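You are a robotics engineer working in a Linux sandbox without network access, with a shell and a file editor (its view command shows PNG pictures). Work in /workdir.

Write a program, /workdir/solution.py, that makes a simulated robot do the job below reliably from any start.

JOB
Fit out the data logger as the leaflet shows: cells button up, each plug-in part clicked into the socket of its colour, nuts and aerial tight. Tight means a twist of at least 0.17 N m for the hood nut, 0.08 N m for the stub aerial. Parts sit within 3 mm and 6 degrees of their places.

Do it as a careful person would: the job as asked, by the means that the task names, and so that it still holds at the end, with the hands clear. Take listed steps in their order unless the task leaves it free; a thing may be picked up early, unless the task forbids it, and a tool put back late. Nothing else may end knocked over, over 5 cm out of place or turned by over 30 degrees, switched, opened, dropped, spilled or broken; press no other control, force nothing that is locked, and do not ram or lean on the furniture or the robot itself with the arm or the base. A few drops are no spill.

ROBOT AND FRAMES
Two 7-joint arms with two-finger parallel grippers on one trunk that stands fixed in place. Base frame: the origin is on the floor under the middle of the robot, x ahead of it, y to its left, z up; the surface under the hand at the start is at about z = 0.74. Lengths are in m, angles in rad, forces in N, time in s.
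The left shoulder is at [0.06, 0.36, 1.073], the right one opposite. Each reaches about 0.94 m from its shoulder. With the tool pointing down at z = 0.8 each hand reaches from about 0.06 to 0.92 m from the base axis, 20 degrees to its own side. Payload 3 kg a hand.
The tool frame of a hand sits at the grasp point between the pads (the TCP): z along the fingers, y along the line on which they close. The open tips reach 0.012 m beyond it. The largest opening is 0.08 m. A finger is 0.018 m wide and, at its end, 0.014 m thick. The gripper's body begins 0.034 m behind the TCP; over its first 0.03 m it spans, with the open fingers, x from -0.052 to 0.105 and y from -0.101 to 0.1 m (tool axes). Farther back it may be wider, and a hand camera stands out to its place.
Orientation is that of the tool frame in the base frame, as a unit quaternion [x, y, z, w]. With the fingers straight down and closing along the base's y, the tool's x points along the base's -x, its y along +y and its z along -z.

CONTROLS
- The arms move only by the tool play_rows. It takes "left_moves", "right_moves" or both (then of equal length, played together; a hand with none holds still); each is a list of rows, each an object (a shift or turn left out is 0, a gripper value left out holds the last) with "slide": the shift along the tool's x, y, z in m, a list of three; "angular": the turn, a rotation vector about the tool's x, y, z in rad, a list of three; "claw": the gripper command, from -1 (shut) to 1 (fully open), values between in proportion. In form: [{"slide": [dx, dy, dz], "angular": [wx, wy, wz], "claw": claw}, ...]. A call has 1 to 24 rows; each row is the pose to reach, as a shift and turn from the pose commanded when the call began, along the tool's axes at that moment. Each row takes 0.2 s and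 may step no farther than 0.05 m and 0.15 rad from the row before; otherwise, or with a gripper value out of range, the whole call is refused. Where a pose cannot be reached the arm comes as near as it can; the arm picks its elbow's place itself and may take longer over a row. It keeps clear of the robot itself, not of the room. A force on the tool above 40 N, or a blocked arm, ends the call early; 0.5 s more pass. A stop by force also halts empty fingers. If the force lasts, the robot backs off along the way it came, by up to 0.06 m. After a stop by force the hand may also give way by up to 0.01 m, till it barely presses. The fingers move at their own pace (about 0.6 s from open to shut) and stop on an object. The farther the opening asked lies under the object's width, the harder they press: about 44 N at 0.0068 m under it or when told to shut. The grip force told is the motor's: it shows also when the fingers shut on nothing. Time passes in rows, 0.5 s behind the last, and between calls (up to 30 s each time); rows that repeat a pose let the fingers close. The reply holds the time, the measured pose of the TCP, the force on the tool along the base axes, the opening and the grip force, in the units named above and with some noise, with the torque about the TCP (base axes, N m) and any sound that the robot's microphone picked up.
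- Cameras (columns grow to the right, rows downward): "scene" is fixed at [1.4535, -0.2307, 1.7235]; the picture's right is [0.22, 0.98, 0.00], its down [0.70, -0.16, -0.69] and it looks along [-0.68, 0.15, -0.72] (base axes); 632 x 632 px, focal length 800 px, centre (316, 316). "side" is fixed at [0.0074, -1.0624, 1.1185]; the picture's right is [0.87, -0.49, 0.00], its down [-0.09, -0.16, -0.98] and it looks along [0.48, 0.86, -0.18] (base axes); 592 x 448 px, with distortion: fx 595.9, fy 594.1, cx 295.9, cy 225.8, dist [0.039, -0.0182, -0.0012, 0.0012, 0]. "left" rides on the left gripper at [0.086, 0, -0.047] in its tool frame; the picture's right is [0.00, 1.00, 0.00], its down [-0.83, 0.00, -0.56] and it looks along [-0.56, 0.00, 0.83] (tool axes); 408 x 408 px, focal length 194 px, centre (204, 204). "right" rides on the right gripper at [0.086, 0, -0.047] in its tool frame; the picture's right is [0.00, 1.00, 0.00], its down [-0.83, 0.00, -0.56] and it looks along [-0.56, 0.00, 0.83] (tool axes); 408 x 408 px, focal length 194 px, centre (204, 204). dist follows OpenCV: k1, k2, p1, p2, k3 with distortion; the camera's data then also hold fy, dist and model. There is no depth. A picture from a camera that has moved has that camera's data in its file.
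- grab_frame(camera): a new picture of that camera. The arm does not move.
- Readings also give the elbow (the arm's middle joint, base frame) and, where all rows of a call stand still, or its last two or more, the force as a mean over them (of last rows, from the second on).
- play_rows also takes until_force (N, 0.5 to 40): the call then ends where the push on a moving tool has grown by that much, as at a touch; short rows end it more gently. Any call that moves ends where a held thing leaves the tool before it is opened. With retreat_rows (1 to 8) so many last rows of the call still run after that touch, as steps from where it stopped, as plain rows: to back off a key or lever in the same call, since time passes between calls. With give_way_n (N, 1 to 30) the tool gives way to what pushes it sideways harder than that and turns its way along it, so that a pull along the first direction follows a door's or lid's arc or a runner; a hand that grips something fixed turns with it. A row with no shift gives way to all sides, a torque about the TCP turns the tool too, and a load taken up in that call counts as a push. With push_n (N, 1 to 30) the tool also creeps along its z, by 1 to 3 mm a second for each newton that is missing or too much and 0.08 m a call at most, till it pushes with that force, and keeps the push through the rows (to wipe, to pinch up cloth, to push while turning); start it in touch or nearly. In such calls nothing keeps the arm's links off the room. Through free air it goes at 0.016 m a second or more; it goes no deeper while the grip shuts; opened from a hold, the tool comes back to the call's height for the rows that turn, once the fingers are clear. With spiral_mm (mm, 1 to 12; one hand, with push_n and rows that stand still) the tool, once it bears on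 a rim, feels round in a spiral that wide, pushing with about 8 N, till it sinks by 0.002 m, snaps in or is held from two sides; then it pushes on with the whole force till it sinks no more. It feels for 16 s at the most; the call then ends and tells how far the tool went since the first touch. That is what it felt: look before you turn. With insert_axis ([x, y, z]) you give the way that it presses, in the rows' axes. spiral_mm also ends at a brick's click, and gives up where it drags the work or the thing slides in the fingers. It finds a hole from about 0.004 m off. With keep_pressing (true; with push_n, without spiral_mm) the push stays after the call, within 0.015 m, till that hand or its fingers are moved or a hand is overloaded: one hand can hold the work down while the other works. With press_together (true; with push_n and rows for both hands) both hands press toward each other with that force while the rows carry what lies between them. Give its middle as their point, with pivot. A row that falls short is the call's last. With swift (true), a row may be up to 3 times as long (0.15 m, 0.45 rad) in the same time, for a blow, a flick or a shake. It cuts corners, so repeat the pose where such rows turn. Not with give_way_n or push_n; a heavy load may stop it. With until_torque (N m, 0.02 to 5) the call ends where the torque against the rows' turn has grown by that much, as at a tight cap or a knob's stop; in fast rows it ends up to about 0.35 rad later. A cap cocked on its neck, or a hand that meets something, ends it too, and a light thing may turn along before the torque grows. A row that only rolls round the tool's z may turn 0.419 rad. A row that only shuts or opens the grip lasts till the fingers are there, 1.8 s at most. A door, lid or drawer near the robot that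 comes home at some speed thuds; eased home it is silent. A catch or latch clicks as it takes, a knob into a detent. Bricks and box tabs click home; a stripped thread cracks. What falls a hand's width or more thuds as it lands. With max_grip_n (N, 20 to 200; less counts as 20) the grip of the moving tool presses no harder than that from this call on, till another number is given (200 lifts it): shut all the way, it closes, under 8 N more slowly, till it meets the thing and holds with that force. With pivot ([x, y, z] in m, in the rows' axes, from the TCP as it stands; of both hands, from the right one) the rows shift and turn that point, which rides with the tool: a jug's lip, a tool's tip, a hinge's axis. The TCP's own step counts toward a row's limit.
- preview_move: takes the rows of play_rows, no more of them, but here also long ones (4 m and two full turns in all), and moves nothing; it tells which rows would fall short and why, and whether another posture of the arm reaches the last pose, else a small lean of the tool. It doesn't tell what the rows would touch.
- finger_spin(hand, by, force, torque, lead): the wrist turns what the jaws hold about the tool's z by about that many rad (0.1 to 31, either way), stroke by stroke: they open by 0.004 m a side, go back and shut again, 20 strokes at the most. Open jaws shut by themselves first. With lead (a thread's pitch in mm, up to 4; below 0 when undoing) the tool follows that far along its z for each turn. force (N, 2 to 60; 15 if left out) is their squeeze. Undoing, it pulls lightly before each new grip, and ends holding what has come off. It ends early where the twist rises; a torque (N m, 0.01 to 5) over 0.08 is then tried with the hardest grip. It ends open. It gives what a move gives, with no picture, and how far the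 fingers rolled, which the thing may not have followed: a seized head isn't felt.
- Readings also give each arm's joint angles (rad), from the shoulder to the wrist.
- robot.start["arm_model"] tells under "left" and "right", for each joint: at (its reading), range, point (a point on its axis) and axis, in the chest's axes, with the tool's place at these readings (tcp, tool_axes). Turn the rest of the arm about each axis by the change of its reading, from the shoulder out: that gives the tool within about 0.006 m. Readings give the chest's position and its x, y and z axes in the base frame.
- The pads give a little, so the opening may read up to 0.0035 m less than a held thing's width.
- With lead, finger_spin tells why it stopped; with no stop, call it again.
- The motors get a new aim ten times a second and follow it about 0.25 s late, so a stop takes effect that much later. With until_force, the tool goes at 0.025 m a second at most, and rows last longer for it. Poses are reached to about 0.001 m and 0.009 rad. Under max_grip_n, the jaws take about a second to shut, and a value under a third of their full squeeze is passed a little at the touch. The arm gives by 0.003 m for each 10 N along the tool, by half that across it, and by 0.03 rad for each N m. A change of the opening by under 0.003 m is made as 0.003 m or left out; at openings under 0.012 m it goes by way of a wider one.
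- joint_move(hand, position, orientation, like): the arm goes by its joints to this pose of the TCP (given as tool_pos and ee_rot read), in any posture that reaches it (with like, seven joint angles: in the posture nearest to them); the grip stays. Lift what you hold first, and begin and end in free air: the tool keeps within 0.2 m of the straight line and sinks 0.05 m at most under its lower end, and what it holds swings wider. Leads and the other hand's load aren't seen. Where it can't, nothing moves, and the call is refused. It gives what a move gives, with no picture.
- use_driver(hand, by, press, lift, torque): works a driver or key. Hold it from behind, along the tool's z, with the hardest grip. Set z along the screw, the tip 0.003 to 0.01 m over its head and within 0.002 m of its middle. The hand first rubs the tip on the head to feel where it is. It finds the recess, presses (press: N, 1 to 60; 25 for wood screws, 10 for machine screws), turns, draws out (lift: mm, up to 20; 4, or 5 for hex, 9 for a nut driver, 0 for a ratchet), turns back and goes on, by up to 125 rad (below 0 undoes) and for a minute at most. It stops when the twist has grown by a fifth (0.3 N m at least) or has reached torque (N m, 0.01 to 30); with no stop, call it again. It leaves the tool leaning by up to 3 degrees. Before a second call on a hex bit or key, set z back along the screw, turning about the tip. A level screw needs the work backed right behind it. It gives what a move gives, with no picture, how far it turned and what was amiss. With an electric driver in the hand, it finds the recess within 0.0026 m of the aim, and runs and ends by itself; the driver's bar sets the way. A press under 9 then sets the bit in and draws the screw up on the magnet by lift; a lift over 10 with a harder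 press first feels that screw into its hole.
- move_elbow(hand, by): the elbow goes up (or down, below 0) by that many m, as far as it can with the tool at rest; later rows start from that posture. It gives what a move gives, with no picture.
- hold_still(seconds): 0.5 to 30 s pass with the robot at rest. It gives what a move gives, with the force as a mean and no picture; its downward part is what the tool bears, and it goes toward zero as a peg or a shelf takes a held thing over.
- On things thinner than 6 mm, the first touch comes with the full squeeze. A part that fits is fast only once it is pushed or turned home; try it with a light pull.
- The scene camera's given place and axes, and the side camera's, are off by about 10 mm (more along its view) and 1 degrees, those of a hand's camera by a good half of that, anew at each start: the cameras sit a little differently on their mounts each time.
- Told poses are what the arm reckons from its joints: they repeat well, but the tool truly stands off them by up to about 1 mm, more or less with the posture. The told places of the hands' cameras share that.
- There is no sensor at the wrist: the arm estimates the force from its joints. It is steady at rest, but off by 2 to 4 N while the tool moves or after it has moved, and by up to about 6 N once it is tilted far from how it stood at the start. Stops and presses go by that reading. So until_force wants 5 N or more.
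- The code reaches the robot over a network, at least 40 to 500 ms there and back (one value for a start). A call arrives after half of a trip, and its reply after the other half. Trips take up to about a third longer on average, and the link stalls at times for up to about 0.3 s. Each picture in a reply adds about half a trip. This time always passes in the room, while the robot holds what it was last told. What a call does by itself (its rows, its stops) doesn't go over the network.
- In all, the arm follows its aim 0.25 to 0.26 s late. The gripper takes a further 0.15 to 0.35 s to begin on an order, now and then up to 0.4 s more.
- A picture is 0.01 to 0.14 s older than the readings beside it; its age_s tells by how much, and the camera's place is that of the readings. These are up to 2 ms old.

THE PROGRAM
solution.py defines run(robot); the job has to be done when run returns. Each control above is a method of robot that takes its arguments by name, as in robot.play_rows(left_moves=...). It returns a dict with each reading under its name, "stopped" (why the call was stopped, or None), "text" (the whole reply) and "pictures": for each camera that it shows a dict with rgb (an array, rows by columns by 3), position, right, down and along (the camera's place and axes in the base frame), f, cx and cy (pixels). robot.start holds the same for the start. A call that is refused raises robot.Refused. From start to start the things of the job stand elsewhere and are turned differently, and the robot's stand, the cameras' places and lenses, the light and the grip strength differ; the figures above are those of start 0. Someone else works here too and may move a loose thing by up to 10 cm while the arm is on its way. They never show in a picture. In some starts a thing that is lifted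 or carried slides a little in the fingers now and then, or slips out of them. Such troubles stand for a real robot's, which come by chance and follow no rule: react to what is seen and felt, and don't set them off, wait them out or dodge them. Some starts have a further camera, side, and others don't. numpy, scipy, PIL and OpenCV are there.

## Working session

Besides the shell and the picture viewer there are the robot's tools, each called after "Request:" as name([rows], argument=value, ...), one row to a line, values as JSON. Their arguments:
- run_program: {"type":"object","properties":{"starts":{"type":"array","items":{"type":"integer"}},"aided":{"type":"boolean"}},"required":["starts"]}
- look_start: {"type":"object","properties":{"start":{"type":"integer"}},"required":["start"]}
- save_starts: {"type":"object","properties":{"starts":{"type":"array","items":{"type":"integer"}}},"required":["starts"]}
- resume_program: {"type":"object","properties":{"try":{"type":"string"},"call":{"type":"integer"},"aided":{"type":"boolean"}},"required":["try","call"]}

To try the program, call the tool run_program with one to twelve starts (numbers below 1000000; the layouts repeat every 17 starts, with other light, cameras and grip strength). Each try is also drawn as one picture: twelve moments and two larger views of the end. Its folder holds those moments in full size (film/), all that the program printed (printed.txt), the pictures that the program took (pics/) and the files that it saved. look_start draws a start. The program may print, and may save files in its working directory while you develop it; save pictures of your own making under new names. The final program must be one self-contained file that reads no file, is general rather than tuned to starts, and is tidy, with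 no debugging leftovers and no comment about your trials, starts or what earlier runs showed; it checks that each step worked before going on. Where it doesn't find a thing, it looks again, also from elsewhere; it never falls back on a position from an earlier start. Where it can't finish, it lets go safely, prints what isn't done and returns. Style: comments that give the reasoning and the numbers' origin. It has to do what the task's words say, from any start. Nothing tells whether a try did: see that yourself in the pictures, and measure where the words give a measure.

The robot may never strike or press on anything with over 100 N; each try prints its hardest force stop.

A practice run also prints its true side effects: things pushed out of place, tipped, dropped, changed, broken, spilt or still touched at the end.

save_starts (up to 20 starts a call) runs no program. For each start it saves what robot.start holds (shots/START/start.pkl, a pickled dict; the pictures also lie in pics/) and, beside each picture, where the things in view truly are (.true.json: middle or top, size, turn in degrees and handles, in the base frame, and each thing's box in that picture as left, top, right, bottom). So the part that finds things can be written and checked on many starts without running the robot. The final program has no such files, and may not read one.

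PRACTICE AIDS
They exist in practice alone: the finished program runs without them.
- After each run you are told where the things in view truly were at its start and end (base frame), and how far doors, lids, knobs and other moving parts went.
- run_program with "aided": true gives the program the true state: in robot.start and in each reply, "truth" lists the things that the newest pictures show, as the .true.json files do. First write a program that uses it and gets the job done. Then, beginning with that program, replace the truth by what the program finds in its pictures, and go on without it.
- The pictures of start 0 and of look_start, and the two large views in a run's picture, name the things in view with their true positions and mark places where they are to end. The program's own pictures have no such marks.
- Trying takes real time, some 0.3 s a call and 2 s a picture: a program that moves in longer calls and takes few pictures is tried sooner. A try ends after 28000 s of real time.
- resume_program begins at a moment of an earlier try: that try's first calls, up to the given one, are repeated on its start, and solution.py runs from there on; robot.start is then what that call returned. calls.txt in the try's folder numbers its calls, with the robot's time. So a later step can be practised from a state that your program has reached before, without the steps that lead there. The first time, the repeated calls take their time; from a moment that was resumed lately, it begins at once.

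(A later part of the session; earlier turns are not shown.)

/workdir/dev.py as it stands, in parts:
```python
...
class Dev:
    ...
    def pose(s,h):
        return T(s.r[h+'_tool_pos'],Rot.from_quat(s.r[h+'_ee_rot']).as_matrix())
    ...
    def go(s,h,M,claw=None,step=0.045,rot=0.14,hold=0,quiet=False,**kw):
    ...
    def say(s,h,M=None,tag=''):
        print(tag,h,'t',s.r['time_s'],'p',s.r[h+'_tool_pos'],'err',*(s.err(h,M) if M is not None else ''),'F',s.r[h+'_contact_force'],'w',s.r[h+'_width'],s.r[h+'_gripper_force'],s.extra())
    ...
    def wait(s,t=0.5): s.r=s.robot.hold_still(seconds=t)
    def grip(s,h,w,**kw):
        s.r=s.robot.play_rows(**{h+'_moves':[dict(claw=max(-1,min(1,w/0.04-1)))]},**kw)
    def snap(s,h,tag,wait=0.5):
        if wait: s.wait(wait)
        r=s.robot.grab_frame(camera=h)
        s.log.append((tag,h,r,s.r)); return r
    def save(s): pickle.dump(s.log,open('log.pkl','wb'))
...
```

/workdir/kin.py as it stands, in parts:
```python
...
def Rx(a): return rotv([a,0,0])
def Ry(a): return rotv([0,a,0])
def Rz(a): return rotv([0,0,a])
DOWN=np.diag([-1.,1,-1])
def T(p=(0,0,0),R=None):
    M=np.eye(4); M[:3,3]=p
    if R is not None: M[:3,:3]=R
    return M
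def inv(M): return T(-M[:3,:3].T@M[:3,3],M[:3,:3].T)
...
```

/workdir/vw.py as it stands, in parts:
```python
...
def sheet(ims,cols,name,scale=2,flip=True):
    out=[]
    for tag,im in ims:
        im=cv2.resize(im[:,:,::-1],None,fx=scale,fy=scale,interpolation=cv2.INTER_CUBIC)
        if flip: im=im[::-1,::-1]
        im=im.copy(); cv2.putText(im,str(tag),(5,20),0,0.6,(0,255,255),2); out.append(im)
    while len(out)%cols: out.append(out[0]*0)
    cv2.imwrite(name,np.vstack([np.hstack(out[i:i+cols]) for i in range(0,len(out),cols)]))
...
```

View /workdir/v/a.png

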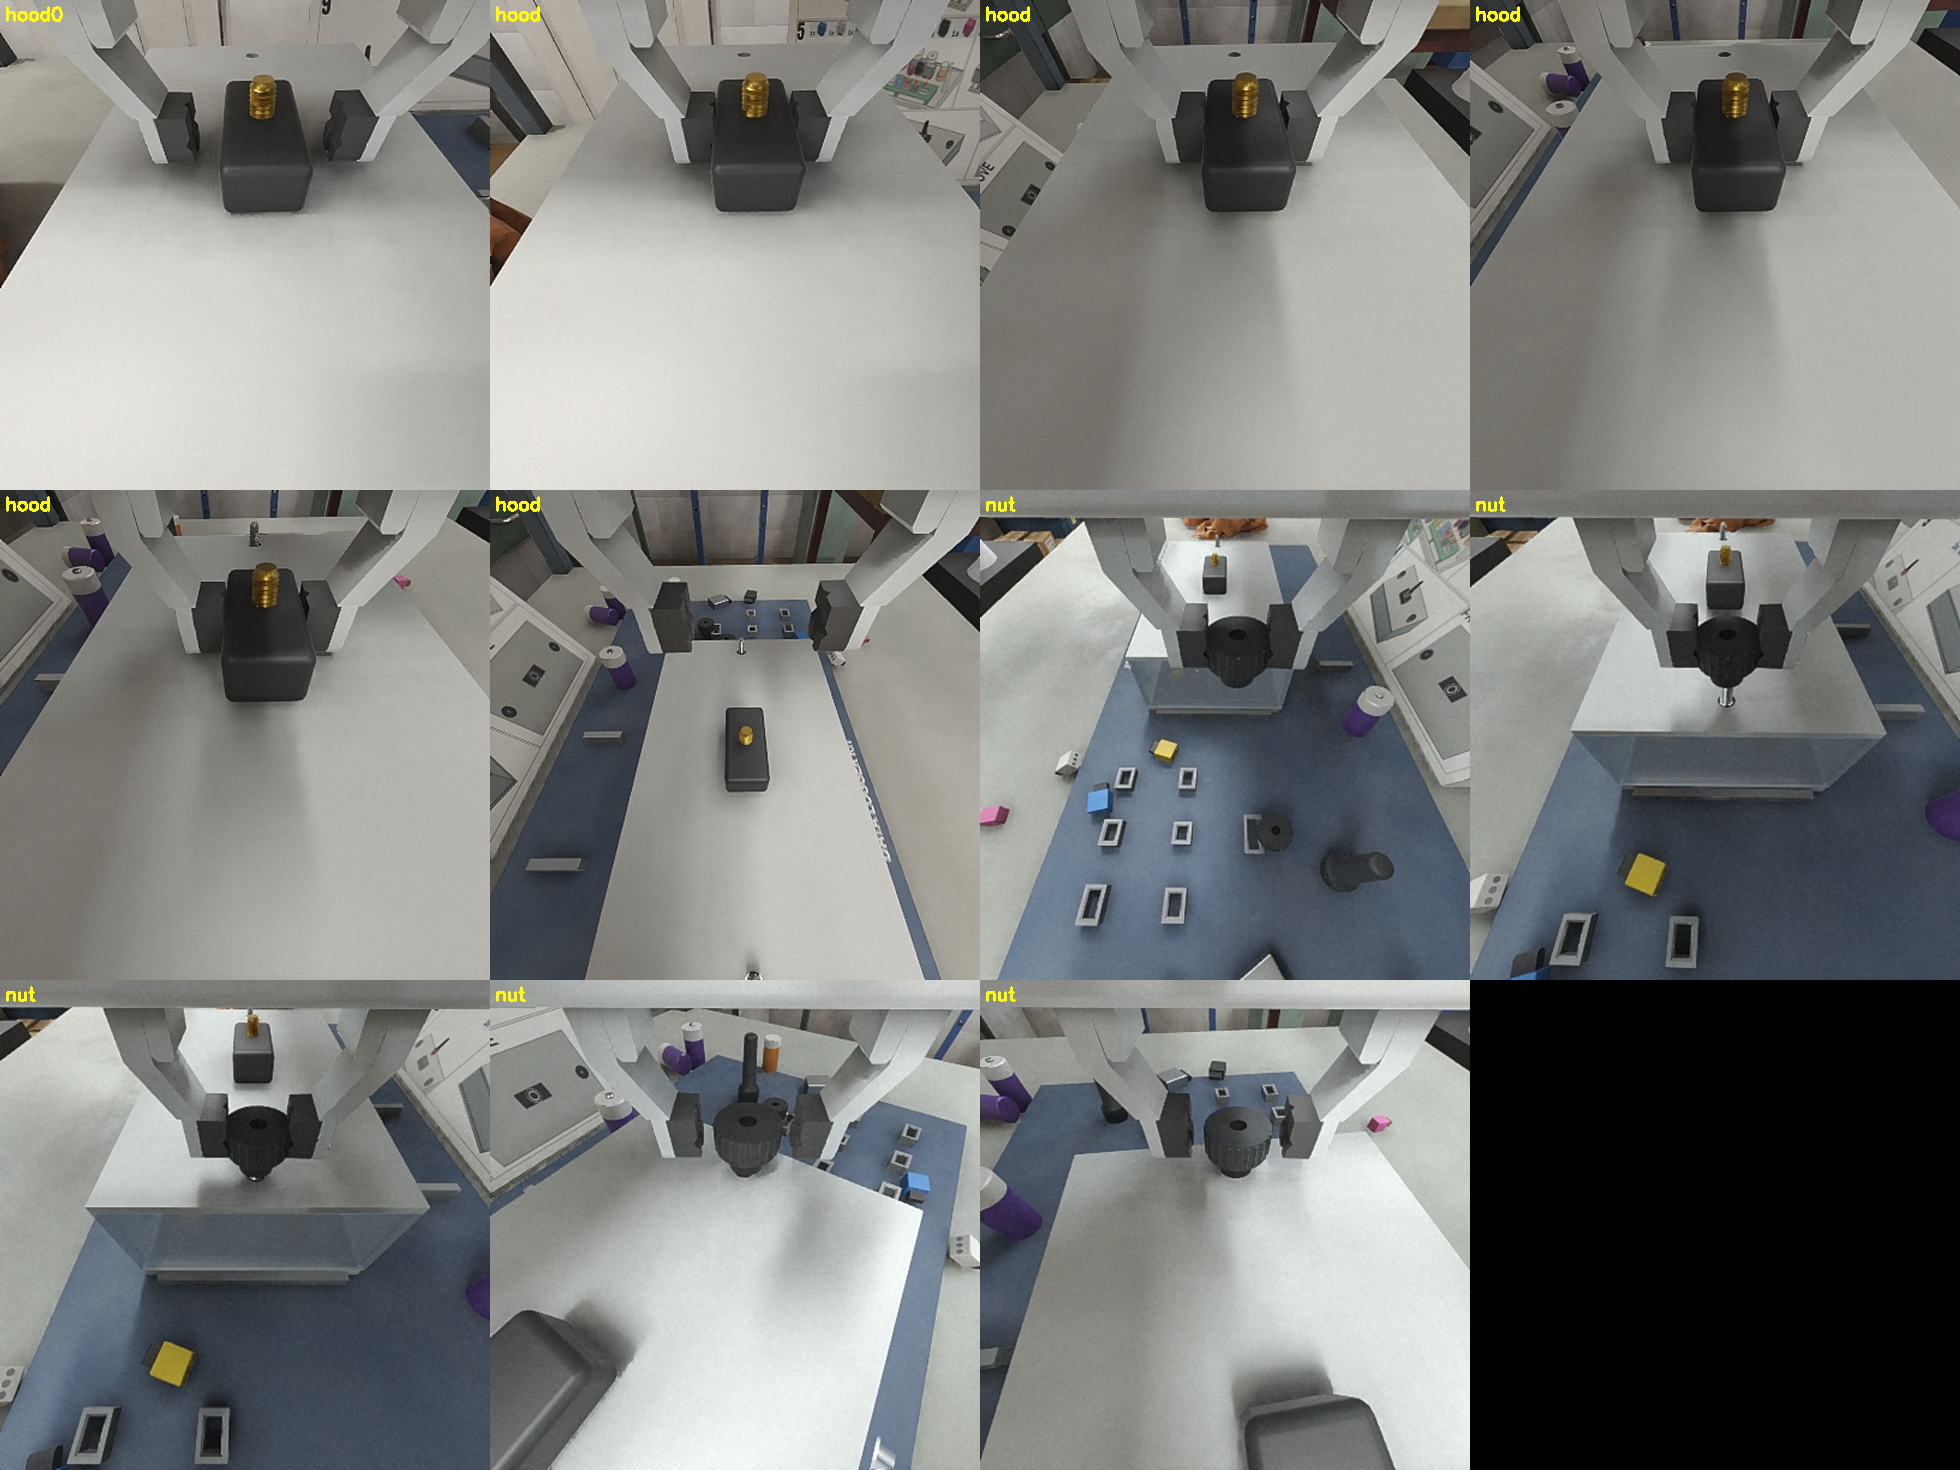

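```bash
cd /workdir; tail -3 runs/006_start0/calls.txt; cat > solution.py <<'EOF'
import sys; sys.path.insert(0,'/workdir')
from dev import *
def run(robot):
    d=Dev(robot)
    def P(x,y,z,yaw=0,pitch=0,roll=0): return T([x,y,z],Rx(roll)@Rz(yaw)@Ry(pitch)@DOWN)
    H=np.pi/2
    def still(h,**kw):
        d.r=robot.play_rows(**{h+'_moves':[{}]*kw.pop('n',3)},**kw); d.cmd[h]=d.pose(h); d.say(h,None,'still')
    def tru(name,h):
        r=d.snap(h,name,0)
        print([(t['centre'],t['yaw'],t['tilt']) for t in r['truth'] if name in t['name']])
    def g(h,M,**k): d.go(h,M,quiet=True,**k)
    def spin(h,**k):
        d.r=robot.finger_spin(hand=h,**k); d.cmd[h]=d.pose(h); d.say(h,None,'spin'); print(d.r[h+'_ee_rot'],d.r[h+'_wrist_torque'],d.r['stopped'],d.r[h+'_joint angles'][6])
    for k in range(2):
        spin('right',by=25,force=20,torque=0.25,lead=1.0); tru('nut','right')
        if d.r['stopped']: break
    # measure the twist
    h='right'
    g(h,d.cmd[h]@T(R=Rz(-0.5))); d.grip(h,0,max_grip_n=200); d.wait(); print(d.r['right_wrist_torque'],d.r['right_gripper_force'])
    d.r=robot.play_rows(right_moves=[dict(angular=[0,0,0.02*k]) for k in range(1,13)],until_torque=0.25); d.cmd[h]=d.pose(h); d.say(h); print(d.r['right_wrist_torque']);d.wait(); print(d.r['right_wrist_torque']); tru('nut','right')
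    d.grip(h,0.04); g(h,T([0,0,0.09])@d.cmd[h]); g(h,P(0.62,-0.1,0.95,0)); g(h,P(0.7054,-0.1906,0.9,H/2))
    d.go(h,P(0.7054,-0.1906,0.795,H/2),step=0.02); d.snap(h,'aer'); d.grip(h,0,max_grip_n=40); d.say(h,None,'grip')
    g(h,P(0.7054,-0.1906,0.94,H/2),step=0.02); g(h,P(0.61,0.09,0.94,H)); d.go(h,P(0.61,0.09,0.901,H),step=0.015); d.snap(h,'aer')
    still(h,push_n=8); d.snap(h,'aer')
    for k in range(4):
        spin('right',by=25,force=20,torque=0.12,lead=1.0); d.snap(h,'aer')
        if d.r['stopped']: break
    d.save()
EOF
```

```text
99 201.7 s grab_frame
100 264.5 s finger_spin
101 264.7 s grab_frame
```

Request:
resume_program(try="runs/006_start0", call=100, aided=true)

```text
start 0: the program ran to its end; ended at 459 s after 36 calls; force stops 0; side effects: none; picture: runs/007_start0/film.png
truly, at the start (base frame, m): lithium cell middle [0.758, -0.058, 0.775], turned -147.0 degrees; lithium cell middle [0.636, -0.075, 0.775], turned 53.0 degrees; lithium cell middle [0.842, -0.219, 0.753], turned -106.0 degrees; lithium cell middle [0.82, -0.239, 0.765], turned 60.0 degrees; desiccant canister middle [0.718, -0.266, 0.768], turned 144.0 degrees; circuit board middle [0.757, 0.09, 0.768], turned -90.0 degrees; logger hood middle [0.645, 0.355, 0.797], turned 0.0 degrees; terminal plug middle [0.504, -0.233, 0.756], turned -149.0 degrees; terminal plug middle [0.563, -0.091, 0.756], turned 73.0 degrees; terminal plug middle [0.472, -0.103, 0.749], turned 100.0 degrees; terminal plug middle [0.518, -0.137, 0.756], turned 14.0 degrees; blade fuse middle [0.422, -0.151, 0.746], turned 101.0 degrees; memory module middle [0.589, -0.264, 0.756], turned -16.0 degrees; radio module middle [0.642, -0.252, 0.756], turned 122.0 degrees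; hood nut middle [0.628, -0.123, 0.76], turned -1.0 degrees; hood nut middle [0.66, -0.165, 0.76], turned 41.0 degrees
truly, at the end (base frame, m): lithium cell middle [0.758, -0.058, 0.775], turned -147.0 degrees; lithium cell middle [0.645, 0.05, 0.784], turned 53.0 degrees; lithium cell middle [0.842, -0.219, 0.753], turned -106.0 degrees; lithium cell middle [0.82, -0.239, 0.765], turned 60.0 degrees; desiccant canister middle [0.718, -0.266, 0.768], turned 144.0 degrees; circuit board middle [0.577, 0.089, 0.776], turned -90.0 degrees; logger hood middle [0.61, 0.09, 0.805], turned -90.0 degrees; terminal plug middle [0.571, 0.161, 0.786], turned 89.0 degrees; terminal plug middle [0.563, -0.091, 0.756], turned 73.0 degrees; terminal plug middle [0.47, -0.103, 0.749], turned 99.0 degrees; terminal plug middle [0.518, -0.137, 0.756], turned 14.0 degrees; blade fuse middle [0.422, -0.151, 0.746], turned 101.0 degrees; memory module middle [0.589, -0.264, 0.756], turned -16.0 degrees; radio module middle [0.642, -0.252, 0.756], turned 122.0 degrees; hood nut middle [0.61, -0.022, 0.834], turned -11.0 degrees; hood nut middle [0.66, -0.165, 0.76], turned 41.0 degrees
spin right t 312.5 p [0.6098, -0.022, 0.8459] err F [-0.9, 0.5, 1.5] w 0.0359 0.0 ['fingers rolled: 8.831', 'strokes: 5', 'stopped: the twist at the wrist rose to the torque asked for']
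[0.462, 0.887, 0.009, -0.005] [0.1, -0.08, 0.03] the twist at the wrist rose to the torque asked for 1.403
[([0.61, -0.022, 0.834], -11.0, 0), ([0.66, -0.165, 0.76], 41.0, 0)]
[-0.45, 0.46, 0.45] 44.0
 right t 318.7 p [0.6097, -0.0218, 0.8447] err F [0.3, -0.3, 1.2] w 0.0237 44.4 ['stopped in row 2 (right hand): the torque grew by the amount asked; the commanded pose is now the measured one']
[0.12, 0.18, 0.15]
[0.23, 0.08, 0.37]
[([0.61, -0.022, 0.834], -11.0, 0), ([0.66, -0.165, 0.76], 41.0, 0)]
 right t 328.1 p [0.7062, -0.1903, 0.7952] err [0.8 0.3 0.2] [ 4. -0.  5.] F [1.6, -0.2, 2.7] w 0.0398 0.2 []
grip right t 330.9 p [0.7061, -0.1904, 0.7951] err F [1.4, -0.1, 2.6] w 0.0136 44.5 []
 right t 337.4 p [0.6096, 0.089, 0.9017] err [-0.4 -1.   0.7] [ 1. -1.  3.] F [0.0, 0.4, 3.0] w 0.0133 44.3 []
still right t 340.2 p [0.6098, 0.0888, 0.898] err F [1.6, -1.3, 3.5] w 0.0133 44.1 []
spin right t 404.1 p [0.6105, 0.0896, 0.894] err F [-1.8, 1.5, 2.2] w 0.0232 0.0 ['fingers rolled: 18.675', 'strokes: 7']
[0.643, 0.766, 0.003, 0.002] [0.06, -0.09, -0.03] None 2.005
spin right t 430.2 p [0.6102, 0.0897, 0.8939] err F [0.7, 0.6, 1.8] w 0.0223 0.0 ['fingers rolled: 2.374', 'strokes: 3', 'stopped: the twist at the wrist rose to the torque asked for']
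[0.178, 0.984, 0.0, 0.006] [0.17, 0.23, 0.09] the twist at the wrist rose to the torque asked for 1.056
spin right t 443.7 p [0.6103, 0.0898, 0.8937] err F [-0.6, 0.2, 2.2] w 0.0223 0.1 ['fingers rolled: 0.035', 'strokes: 2', 'stopped: the twist at the wrist rose to the torque asked for']
[0.208, 0.978, -0.001, 0.005] [0.19, 0.07, 0.16] the twist at the wrist rose to the torque asked for 1.112
spin right t 457.1 p [0.6108, 0.0895, 0.8937] err F [0.5, -0.5, 1.3] w 0.0221 0.0 ['fingers rolled: 0.035', 'strokes: 2', 'stopped: the twist at the wrist rose to the torque asked for']
[0.236, 0.972, -0.001, 0.005] [0.18, 0.3, 0.24] the twist at the wrist rose to the torque asked for 1.166
```

```bash
cd /workdir; cat runs/007_start0/printed.txt;  python -c "
import pickle,vw
L=pickle.load(open('runs/007_start0/log.pkl','rb'))
ims=[(l[0],l[2]['pictures'][l[1]]['rgb']) for l in L]
vw.sheet(ims,4,'v/a.png',scale=1.2)
"
```

```text
spin right t 312.5 p [0.6098, -0.022, 0.8459] err F [-0.9, 0.5, 1.5] w 0.0359 0.0 ['fingers rolled: 8.831', 'strokes: 5', 'stopped: the twist at the wrist rose to the torque asked for']
[0.462, 0.887, 0.009, -0.005] [0.1, -0.08, 0.03] the twist at the wrist rose to the torque asked for 1.403
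[([0.61, -0.022, 0.834], -11.0, 0), ([0.66, -0.165, 0.76], 41.0, 0)]
[-0.45, 0.46, 0.45] 44.0
 right t 318.7 p [0.6097, -0.0218, 0.8447] err F [0.3, -0.3, 1.2] w 0.0237 44.4 ['stopped in row 2 (right hand): the torque grew by the amount asked; the commanded pose is now the measured one']
[0.12, 0.18, 0.15]
[0.23, 0.08, 0.37]
[([0.61, -0.022, 0.834], -11.0, 0), ([0.66, -0.165, 0.76], 41.0, 0)]
 right t 328.1 p [0.7062, -0.1903, 0.7952] err [0.8 0.3 0.2] [ 4. -0.  5.] F [1.6, -0.2, 2.7] w 0.0398 0.2 []
grip right t 330.9 p [0.7061, -0.1904, 0.7951] err F [1.4, -0.1, 2.6] w 0.0136 44.5 []
 right t 337.4 p [0.6096, 0.089, 0.9017] err [-0.4 -1.   0.7] [ 1. -1.  3.] F [0.0, 0.4, 3.0] w 0.0133 44.3 []
still right t 340.2 p [0.6098, 0.0888, 0.898] err F [1.6, -1.3, 3.5] w 0.0133 44.1 []
spin right t 404.1 p [0.6105, 0.0896, 0.894] err F [-1.8, 1.5, 2.2] w 0.0232 0.0 ['fingers rolled: 18.675', 'strokes: 7']
[0.643, 0.766, 0.003, 0.002] [0.06, -0.09, -0.03] None 2.005
spin right t 430.2 p [0.6102, 0.0897, 0.8939] err F [0.7, 0.6, 1.8] w 0.0223 0.0 ['fingers rolled: 2.374', 'strokes: 3', 'stopped: the twist at the wrist rose to the torque asked for']
[0.178, 0.984, 0.0, 0.006] [0.17, 0.23, 0.09] the twist at the wrist rose to the torque asked for 1.056
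spin right t 443.7 p [0.6103, 0.0898, 0.8937] err F [-0.6, 0.2, 2.2] w 0.0223 0.1 ['fingers rolled: 0.035', 'strokes: 2', 'stopped: the twist at the wrist rose to the torque asked for']
[0.208, 0.978, -0.001, 0.005] [0.19, 0.07, 0.16] the twist at the wrist rose to the torque asked for 1.112
spin right t 457.1 p [0.6108, 0.0895, 0.8937] err F [0.5, -0.5, 1.3] w 0.0221 0.0 ['fingers rolled: 0.035', 'strokes: 2', 'stopped: the twist at the wrist rose to the torque asked for']
[0.236, 0.972, -0.001, 0.005] [0.18, 0.3, 0.24] the twist at the wrist rose to the torque asked for 1.166
```

View /workdir/v/a.png

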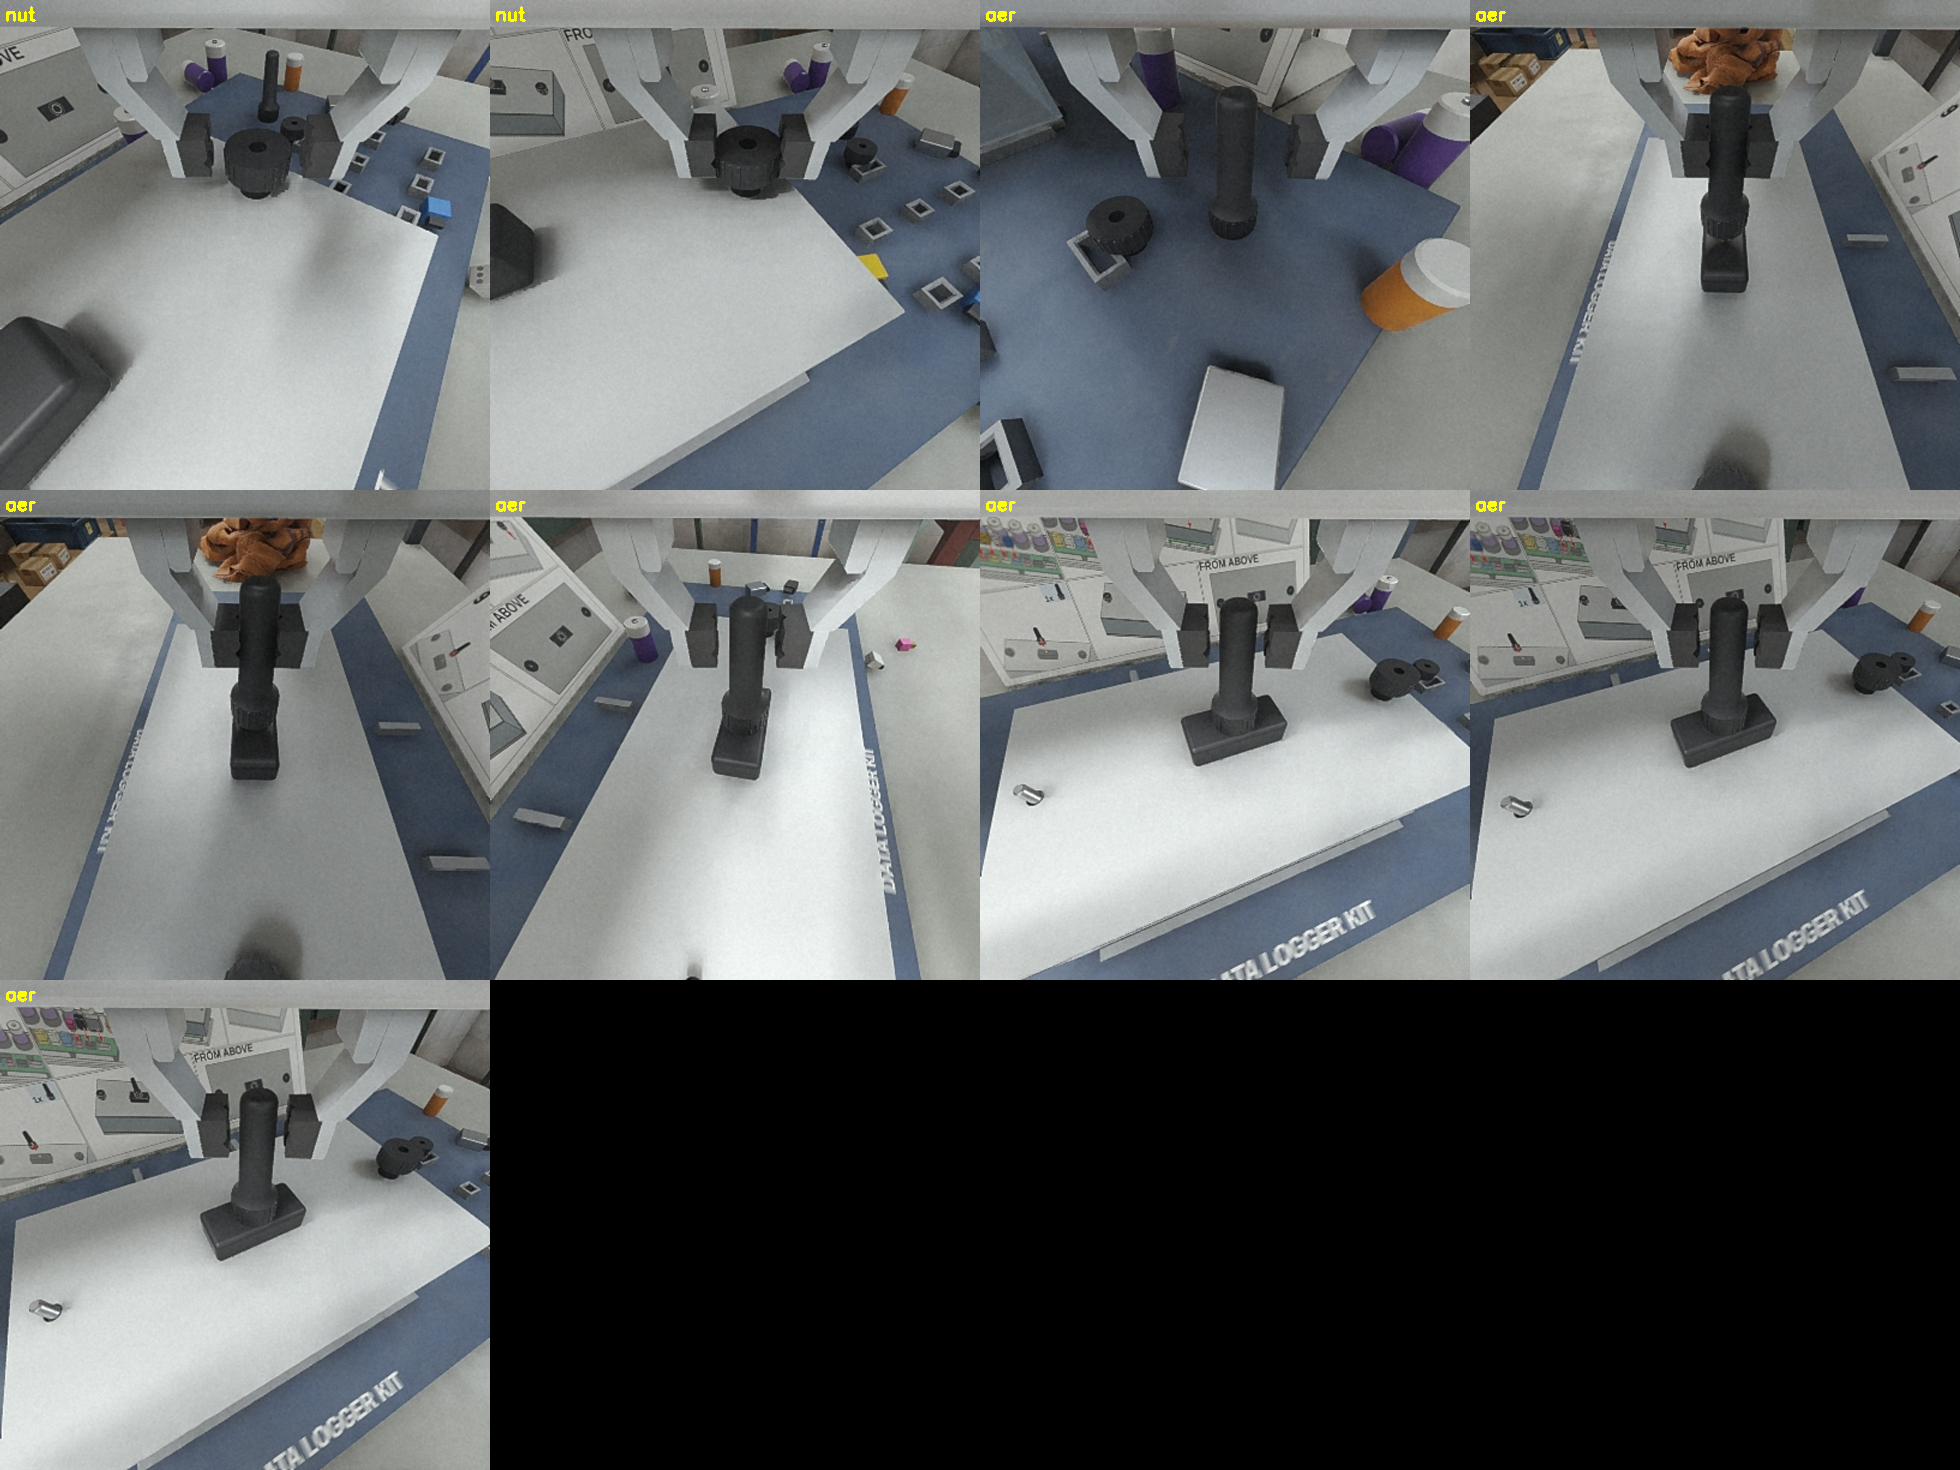

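```bash
cd /workdir
python - <<'EOF'
import pickle,numpy as np,vw
from kin import *
ims=[]
for i in range(17):
    s=pickle.load(open(f'shots/{i}/start.pkl','rb'))
    o=f'{i} {list(s["pictures"])} '
    for h in('left','right'):
        p=s['pictures'][h]; M=T(s[h+'_tool_pos'],Rot.from_quat(s[h+'_ee_rot']).as_matrix())
        C=T(p['position'],np.array([p['right'],p['down'],p['along']]).T); m=inv(M)@C
        o+=f"{h[0]} {s[h+'_tool_pos']} f{p['f']} {p['cx']} {p['rgb'].shape[:2]} {p.get('dist')} {np.round(m[:3,3]*1000)} {np.round(m[:3,2],2)} "
        if h=='left': ims.append((i,p['rgb']))
    print(o, s['chest position'])
print(p.keys())
vw.sheet(ims,6,'v/a.png',scale=0.8)
EOF
```

```text
0 ['scene', 'right', 'left', 'side'] l [0.5073, 0.1313, 1.0692] f194.5 204.0 (408, 408) None [ 87.   0. -48.] [-0.56  0.    0.83] r [0.5816, -0.3752, 1.0762] f194.5 204.0 (408, 408) None [ 86.  -0. -47.] [-0.56 -0.    0.83]  [-0.0, 0.0, 1.073]
1 ['scene', 'right', 'left', 'side'] l [0.5789, 0.1793, 0.9917] f194.5 204.0 (408, 408) None [ 85.  -1. -47.] [-0.56  0.    0.83] r [0.5685, -0.2426, 1.0823] f194.5 204.0 (408, 408) None [ 85.  -0. -47.] [-0.56  0.    0.83]  [-0.0, -0.0, 1.0729]
2 ['scene', 'right', 'left', 'side'] l [0.6051, 0.2338, 1.0285] f194.5 204.0 (408, 408) None [ 87.   0. -48.] [-0.56  0.    0.83] r [0.4888, -0.2748, 0.9977] f194.5 204.0 (408, 408) None [ 86.  -0. -47.] [-0.56  0.    0.83]  [0.0, -0.0001, 1.073]
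3 ['scene', 'right', 'left', 'side'] l [0.5052, 0.0936, 1.0557] f194.5 204.0 (408, 408) None [ 86.  -2. -47.] [-0.56 -0.    0.83] r [0.5244, -0.4428, 0.9958] f194.5 204.0 (408, 408) None [ 85.  -1. -47.] [-0.56  0.    0.83]  [-0.0001, 0.0, 1.0731]
4 ['scene', 'right', 'left', 'side'] l [0.5795, 0.2114, 1.0656] f194.5 204.0 (408, 408) None [ 86.   1. -45.] [-0.56 -0.    0.83] r [0.5541, -0.346, 1.0639] f194.5 204.0 (408, 408) None [ 86.  -0. -47.] [-0.56 -0.    0.83]  [0.0, 0.0001, 1.073]
5 ['scene', 'right', 'left', 'side'] l [0.5203, 0.1189, 1.0368] f194.5 204.0 (408, 408) None [ 86.  -2. -48.] [-0.56 -0.    0.83] r [0.4761, -0.2246, 1.0896] f194.5 204.0 (408, 408) None [ 85.  -1. -47.] [-0.56 -0.    0.83]  [0.0001, 0.0, 1.0729]
6 ['scene', 'right', 'left', 'side'] l [0.5546, 0.096, 1.0008] f194.5 204.0 (408, 408) None [ 87.   1. -47.] [-0.56 -0.    0.83] r [0.5253, -0.4021, 1.0865] f194.5 204.0 (408, 408) None [ 86.   0. -47.] [-0.56 -0.    0.83]  [-0.0003, -0.0001, 1.073]
7 ['scene', 'right', 'left', 'side'] l [0.663, 0.0156, 1.0001] f194.5 204.0 (408, 408) None [ 87.  -1. -47.] [-0.56  0.    0.83] r [0.3763, -0.3676, 1.0107] f194.5 204.0 (408, 408) None [ 86.  -1. -47.] [-0.56  0.    0.83]  [0.0, 0.0001, 1.0731]
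8 ['scene', 'right', 'left', 'side'] l [0.5959, 0.0415, 1.0885] f194.5 204.0 (408, 408) None [ 87.   1. -47.] [-0.56  0.    0.83] r [0.4202, -0.3528, 1.074] f194.5 204.0 (408, 408) None [ 85.   0. -46.] [-0.56  0.    0.83]  [-0.0001, 0.0, 1.0728]
9 ['scene', 'right', 'left', 'side'] l [0.541, 0.1757, 1.0127] f194.5 204.0 (408, 408) None [ 86.   1. -48.] [-0.56 -0.    0.83] r [0.6032, -0.3514, 1.0196] f194.5 204.0 (408, 408) None [ 86.   1. -47.] [-0.56 -0.    0.83]  [0.0, -0.0002, 1.0732]
10 ['scene', 'right', 'left', 'side'] l [0.6296, 0.1484, 0.9882] f194.5 204.0 (408, 408) None [ 87.  -1. -47.] [-0.56 -0.    0.83] r [0.5231, -0.3377, 1.0201] f194.5 204.0 (408, 408) None [ 86.  -1. -47.] [-0.56 -0.    0.83]  [0.0001, 0.0, 1.0729]
11 ['scene', 'right', 'left', 'side'] l [0.4858, 0.2237, 1.0672] f194.5 204.0 (408, 408) None [ 86.   1. -47.] [-0.56 -0.    0.83] r [0.4495, -0.258, 1.0073] f194.5 204.0 (408, 408) None [ 86.   0. -47.] [-0.56 -0.    0.83]  [-0.0001, 0.0001, 1.0729]
12 ['scene', 'right', 'left', 'side'] l [0.6052, 0.1321, 1.0239] f194.5 204.0 (408, 408) None [ 87.  -0. -47.] [-0.56  0.    0.83] r [0.4571, -0.2451, 1.0752] f194.5 204.0 (408, 408) None [ 87.  -0. -47.] [-0.56  0.    0.83]  [-0.0002, -0.0, 1.0731]
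13 ['scene', 'right', 'left', 'side'] l [0.6386, 0.1465, 1.0825] f194.5 204.0 (408, 408) None [ 87.   1. -47.] [-0.56 -0.    0.83] r [0.4185, -0.357, 1.0744] f194.5 204.0 (408, 408) None [ 86.  -0. -47.] [-0.56 -0.    0.83]  [-0.0001, -0.0, 1.0731]
14 ['scene', 'right', 'left', 'side'] l [0.6532, 0.1672, 1.0353] f194.5 204.0 (408, 408) None [ 87.  -1. -47.] [-0.56  0.    0.83] r [0.5301, -0.286, 1.0844] f194.5 204.0 (408, 408) None [ 86.  -0. -47.] [-0.56 -0.    0.83]  [-0.0001, 0.0, 1.0729]
15 ['scene', 'right', 'left', 'side'] l [0.625, 0.2597, 1.087] f194.5 204.0 (408, 408) None [ 85.   2. -47.] [-0.56 -0.    0.83] r [0.4968, -0.2413, 1.0614] f194.5 204.0 (408, 408) None [ 86.   0. -47.] [-0.56  0.    0.83]  [0.0001, -0.0001, 1.073]
16 ['scene', 'right', 'left', 'side'] l [0.4059, 0.062, 1.0521] f194.5 204.0 (408, 408) None [ 85.  -1. -47.] [-0.56  0.    0.83] r [0.4295, -0.3335, 1.0644] f194.5 204.0 (408, 408) None [ 85.   0. -47.] [-0.56  0.    0.83]  [0.0002, 0.0, 1.0729]
dict_keys(['position', 'right', 'down', 'along', 'f', 'cx', 'cy', 'age_s', 'rgb'])
```

View /workdir/v/a.png

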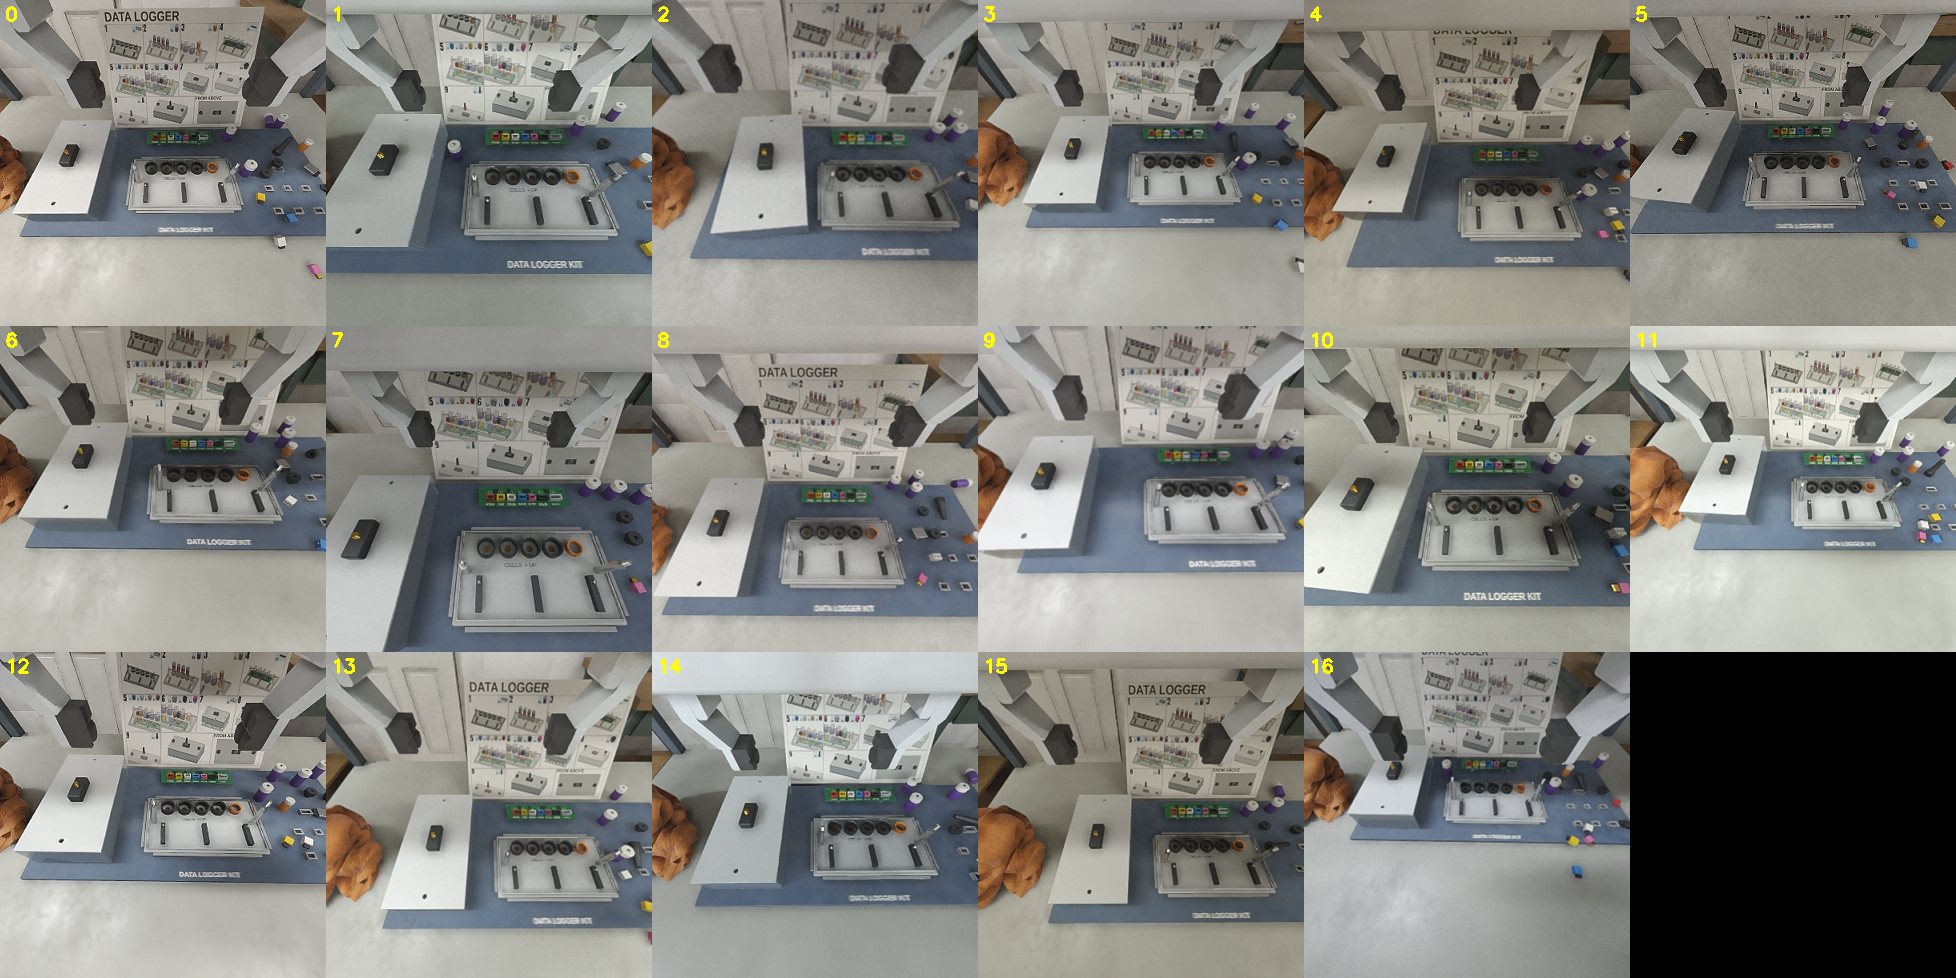

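```bash
cd /workdir; cat > solution.py <<'EOF'
import sys; sys.path.insert(0,'/workdir')
from dev import *
def run(robot):
    d=Dev(robot)
    def P(x,y,z,yaw=0,pitch=0,roll=0): return T([x,y,z],Rx(roll)@Rz(yaw)@Ry(pitch)@DOWN)
    H=np.pi/2
    def g(h,M,**k): d.go(h,M,quiet=True,**k)
    print(robot.start['arm_model']['left']['range'])
    print(robot.preview_move(right_moves=[dict(slide=[-0.1,0,0.2]),dict(slide=[-0.4,0,0.3]),dict(slide=[0,0,0],angular=[0,0,-2.5])]))
    g('left',P(0.45,0.12,1.02,-H,-0.5))
    for i,M in enumerate([P(0.45,-0.12,0.97,0),P(0.45,-0.12,0.97,H),P(0.45,-0.12,0.97,-H*0.5),P(0.45,-0.12,0.97,-H),P(0.45,-0.12,0.97,-H*1.8)]):
        if i==2: g('right',P(0.45,-0.12,0.97,0))
        g('right',M); d.snap('left',f'A{i}')
    g('right',P(0.45,-0.2,0.97,-H),claw=-0.5);g('right',P(0.45,-0.2,0.97,0));g('right',P(0.45,-0.2,0.97,H))
    g('right',P(0.45,-0.05,1.0,H,0,1.3)); d.snap('left','B0')
    g('right',P(0.45,-0.05,1.0,H,0,0.5)); d.snap('left','B1')
    g('right',P(0.45,-0.08,1.0,0,0,0)); d.snap('left','B2')
    d.save()
EOF
```

```text
(no output)
```

Request:
run_program(starts=[0], aided=true)

```text
start 0: the program ran to its end; ended at 48 s after 30 calls; force stops 0; side effects: none; picture: runs/008_start0/film.png
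truly, at the start (base frame, m): lithium cell middle [0.758, -0.058, 0.775], turned -147.0 degrees; lithium cell middle [0.636, -0.075, 0.775], turned 53.0 degrees; lithium cell middle [0.842, -0.219, 0.753], turned -106.0 degrees; lithium cell middle [0.82, -0.239, 0.765], turned 60.0 degrees; desiccant canister middle [0.718, -0.266, 0.768], turned 144.0 degrees; circuit board middle [0.757, 0.09, 0.768], turned -90.0 degrees; logger hood middle [0.645, 0.355, 0.797], turned 0.0 degrees; terminal plug middle [0.504, -0.233, 0.756], turned -149.0 degrees; terminal plug middle [0.563, -0.091, 0.756], turned 73.0 degrees; terminal plug middle [0.472, -0.103, 0.749], turned 100.0 degrees; terminal plug middle [0.518, -0.137, 0.756], turned 14.0 degrees; blade fuse middle [0.422, -0.151, 0.746], turned 101.0 degrees; memory module middle [0.589, -0.264, 0.756], turned -16.0 degrees; radio module middle [0.642, -0.252, 0.756], turned 122.0 degrees; hood nut middle [0.628, -0.123, 0.76], turned -1.0 degrees; hood nut middle [0.66, -0.165, 0.76], turned 41.0 degrees
truly, at the end (base frame, m): lithium cell middle [0.758, -0.058, 0.775], turned -147.0 degrees; lithium cell middle [0.636, -0.075, 0.775], turned 53.0 degrees; lithium cell middle [0.842, -0.219, 0.753], turned -106.0 degrees; lithium cell middle [0.82, -0.239, 0.765], turned 60.0 degrees; desiccant canister middle [0.718, -0.266, 0.768], turned 144.0 degrees; circuit board middle [0.757, 0.09, 0.768], turned -90.0 degrees; logger hood middle [0.645, 0.355, 0.797], turned 0.0 degrees; terminal plug middle [0.504, -0.233, 0.756], turned -149.0 degrees; terminal plug middle [0.563, -0.091, 0.756], turned 73.0 degrees; terminal plug middle [0.472, -0.103, 0.749], turned 100.0 degrees; terminal plug middle [0.518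, -0.137, 0.756], turned 14.0 degrees; blade fuse middle [0.422, -0.151, 0.746], turned 101.0 degrees; memory module middle [0.589, -0.264, 0.756], turned -16.0 degrees; radio module middle [0.642, -0.252, 0.756], turned 122.0 degrees; hood nut middle [0.628, -0.123, 0.76], turned -1.0 degrees; hood nut middle [0.66, -0.165, 0.76], turned 41.0 degrees
the last pose)', 'right hand would fall short': 'row 2, 3 (row 2: the arm is stretched; short by 0.123 m and 0.0 rad; another posture of the arm reaches the last pose)', 'truth': [{'name': 'lithium cell', 'centre': [0.758, -0.058, 0.775], 'size': [0.026, 0.026, 0.05], 'yaw': -147.0, 'tilt': 0, 'foot_top_z': [0.75, 0.8]}, {'name': 'lithium cell', 'centre': [0.636, -0.075, 0.775], 'size': [0.026, 0.026, 0.05], 'yaw': 53.0, 'tilt': 0, 'foot_top_z': [0.75, 0.8]}, {'name': 'lithium cell', 'centre': [0.842, -0.219, 0.753], 'size': [0.026, 0.026, 0.05], 'yaw': -106.0, 'tilt': 90, 'foot_top_z': [0.737, 0.768]}, {'name': 'lithium cell', 'centre': [0.82, -0.239, 0.765], 'size': [0.026, 0.026, 0.05], 'yaw': 60.0, 'tilt': 0, 'foot_top_z': [0.74, 0.79]}, {'name': 'desiccant canister', 'centre': [0.718, -0.266, 0.768], 'size': [0.02, 0.02, 0.036], 'yaw': 144.0, 'tilt': 0, 'foot_top_z': [0.75, 0.786]}, {'name': 'circuit board', 'centre': [0.757, 0.09, 0.768], 'size': [0.194, 0.05, 0.011], 'yaw': -90.0, 'tilt': 0, 'foot_top_z': [0.762, 0.773]}, {'name': 'logger hood', 'centre': [0.645, 0.355, 0.797], 'size': [0.26, 0.144, 0.094], 'yaw': 0.0, 'tilt': 0, 'foot_top_z': [0.75, 0.844]}, {'name': 'terminal plug', 'centre': [0.504, -0.233, 0.756], 'size': [0.016, 0.012, 0.025], 'yaw': -149.0, 'tilt': 90, 'foot_top_z': [0.75, 0.762]}, {'name': 'terminal plug', 'centre': [0.563, -0.091, 0.756], 'size': [0.016, 0.012, 0.025], 'yaw': 73.0, 'tilt': 90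, 'foot_top_z': [0.75, 0.762]}, {'name': 'terminal plug', 'centre': [0.472, -0.103, 0.749], 'size': [0.016, 0.012, 0.025], 'yaw': 100.0, 'tilt': 59, 'foot_top_z': [0.736, 0.761]}, {'name': 'terminal plug', 'centre': [0.518, -0.137, 0.756], 'size': [0.016, 0.012, 0.025], 'yaw': 14.0, 'tilt': 90, 'foot_top_z': [0.75, 0.762]}, {'name': 'blade fuse', 'centre': [0.422, -0.151, 0.746], 'size': [0.013, 0.012, 0.022], 'yaw': 101.0, 'tilt': 90, 'foot_top_z': [0.74, 0.752]}, {'name': 'memory module', 'centre': [0.589, -0.264, 0.756], 'size': [0.019, 0.012, 0.032], 'yaw': -16.0, 'tilt': 90, 'foot_top_z': [0.75, 0.762]}, {'name': 'radio module', 'centre': [0.642, -0.252, 0.756], 'size': [0.025, 0.012, 0.036], 'yaw': 122.0, 'tilt': 90, 'foot_top_z': [0.75, 0.762]}, {'name': 'hood nut', 'centre': [0.628, -0.123, 0.76], 'size': [0.023, 0.023, 0.02], 'yaw': -1.0, 'tilt': 0, 'foot_top_z': [0.75, 0.77]}, {'name': 'hood nut', 'centre': [0.66, -0.165, 0.76], 'size': [0.023, 0.023, 0.02], 'yaw': 41.0, 'tilt': 0, 'foot_top_z': [0.75, 0.77]}], 'pictures': {}}
```

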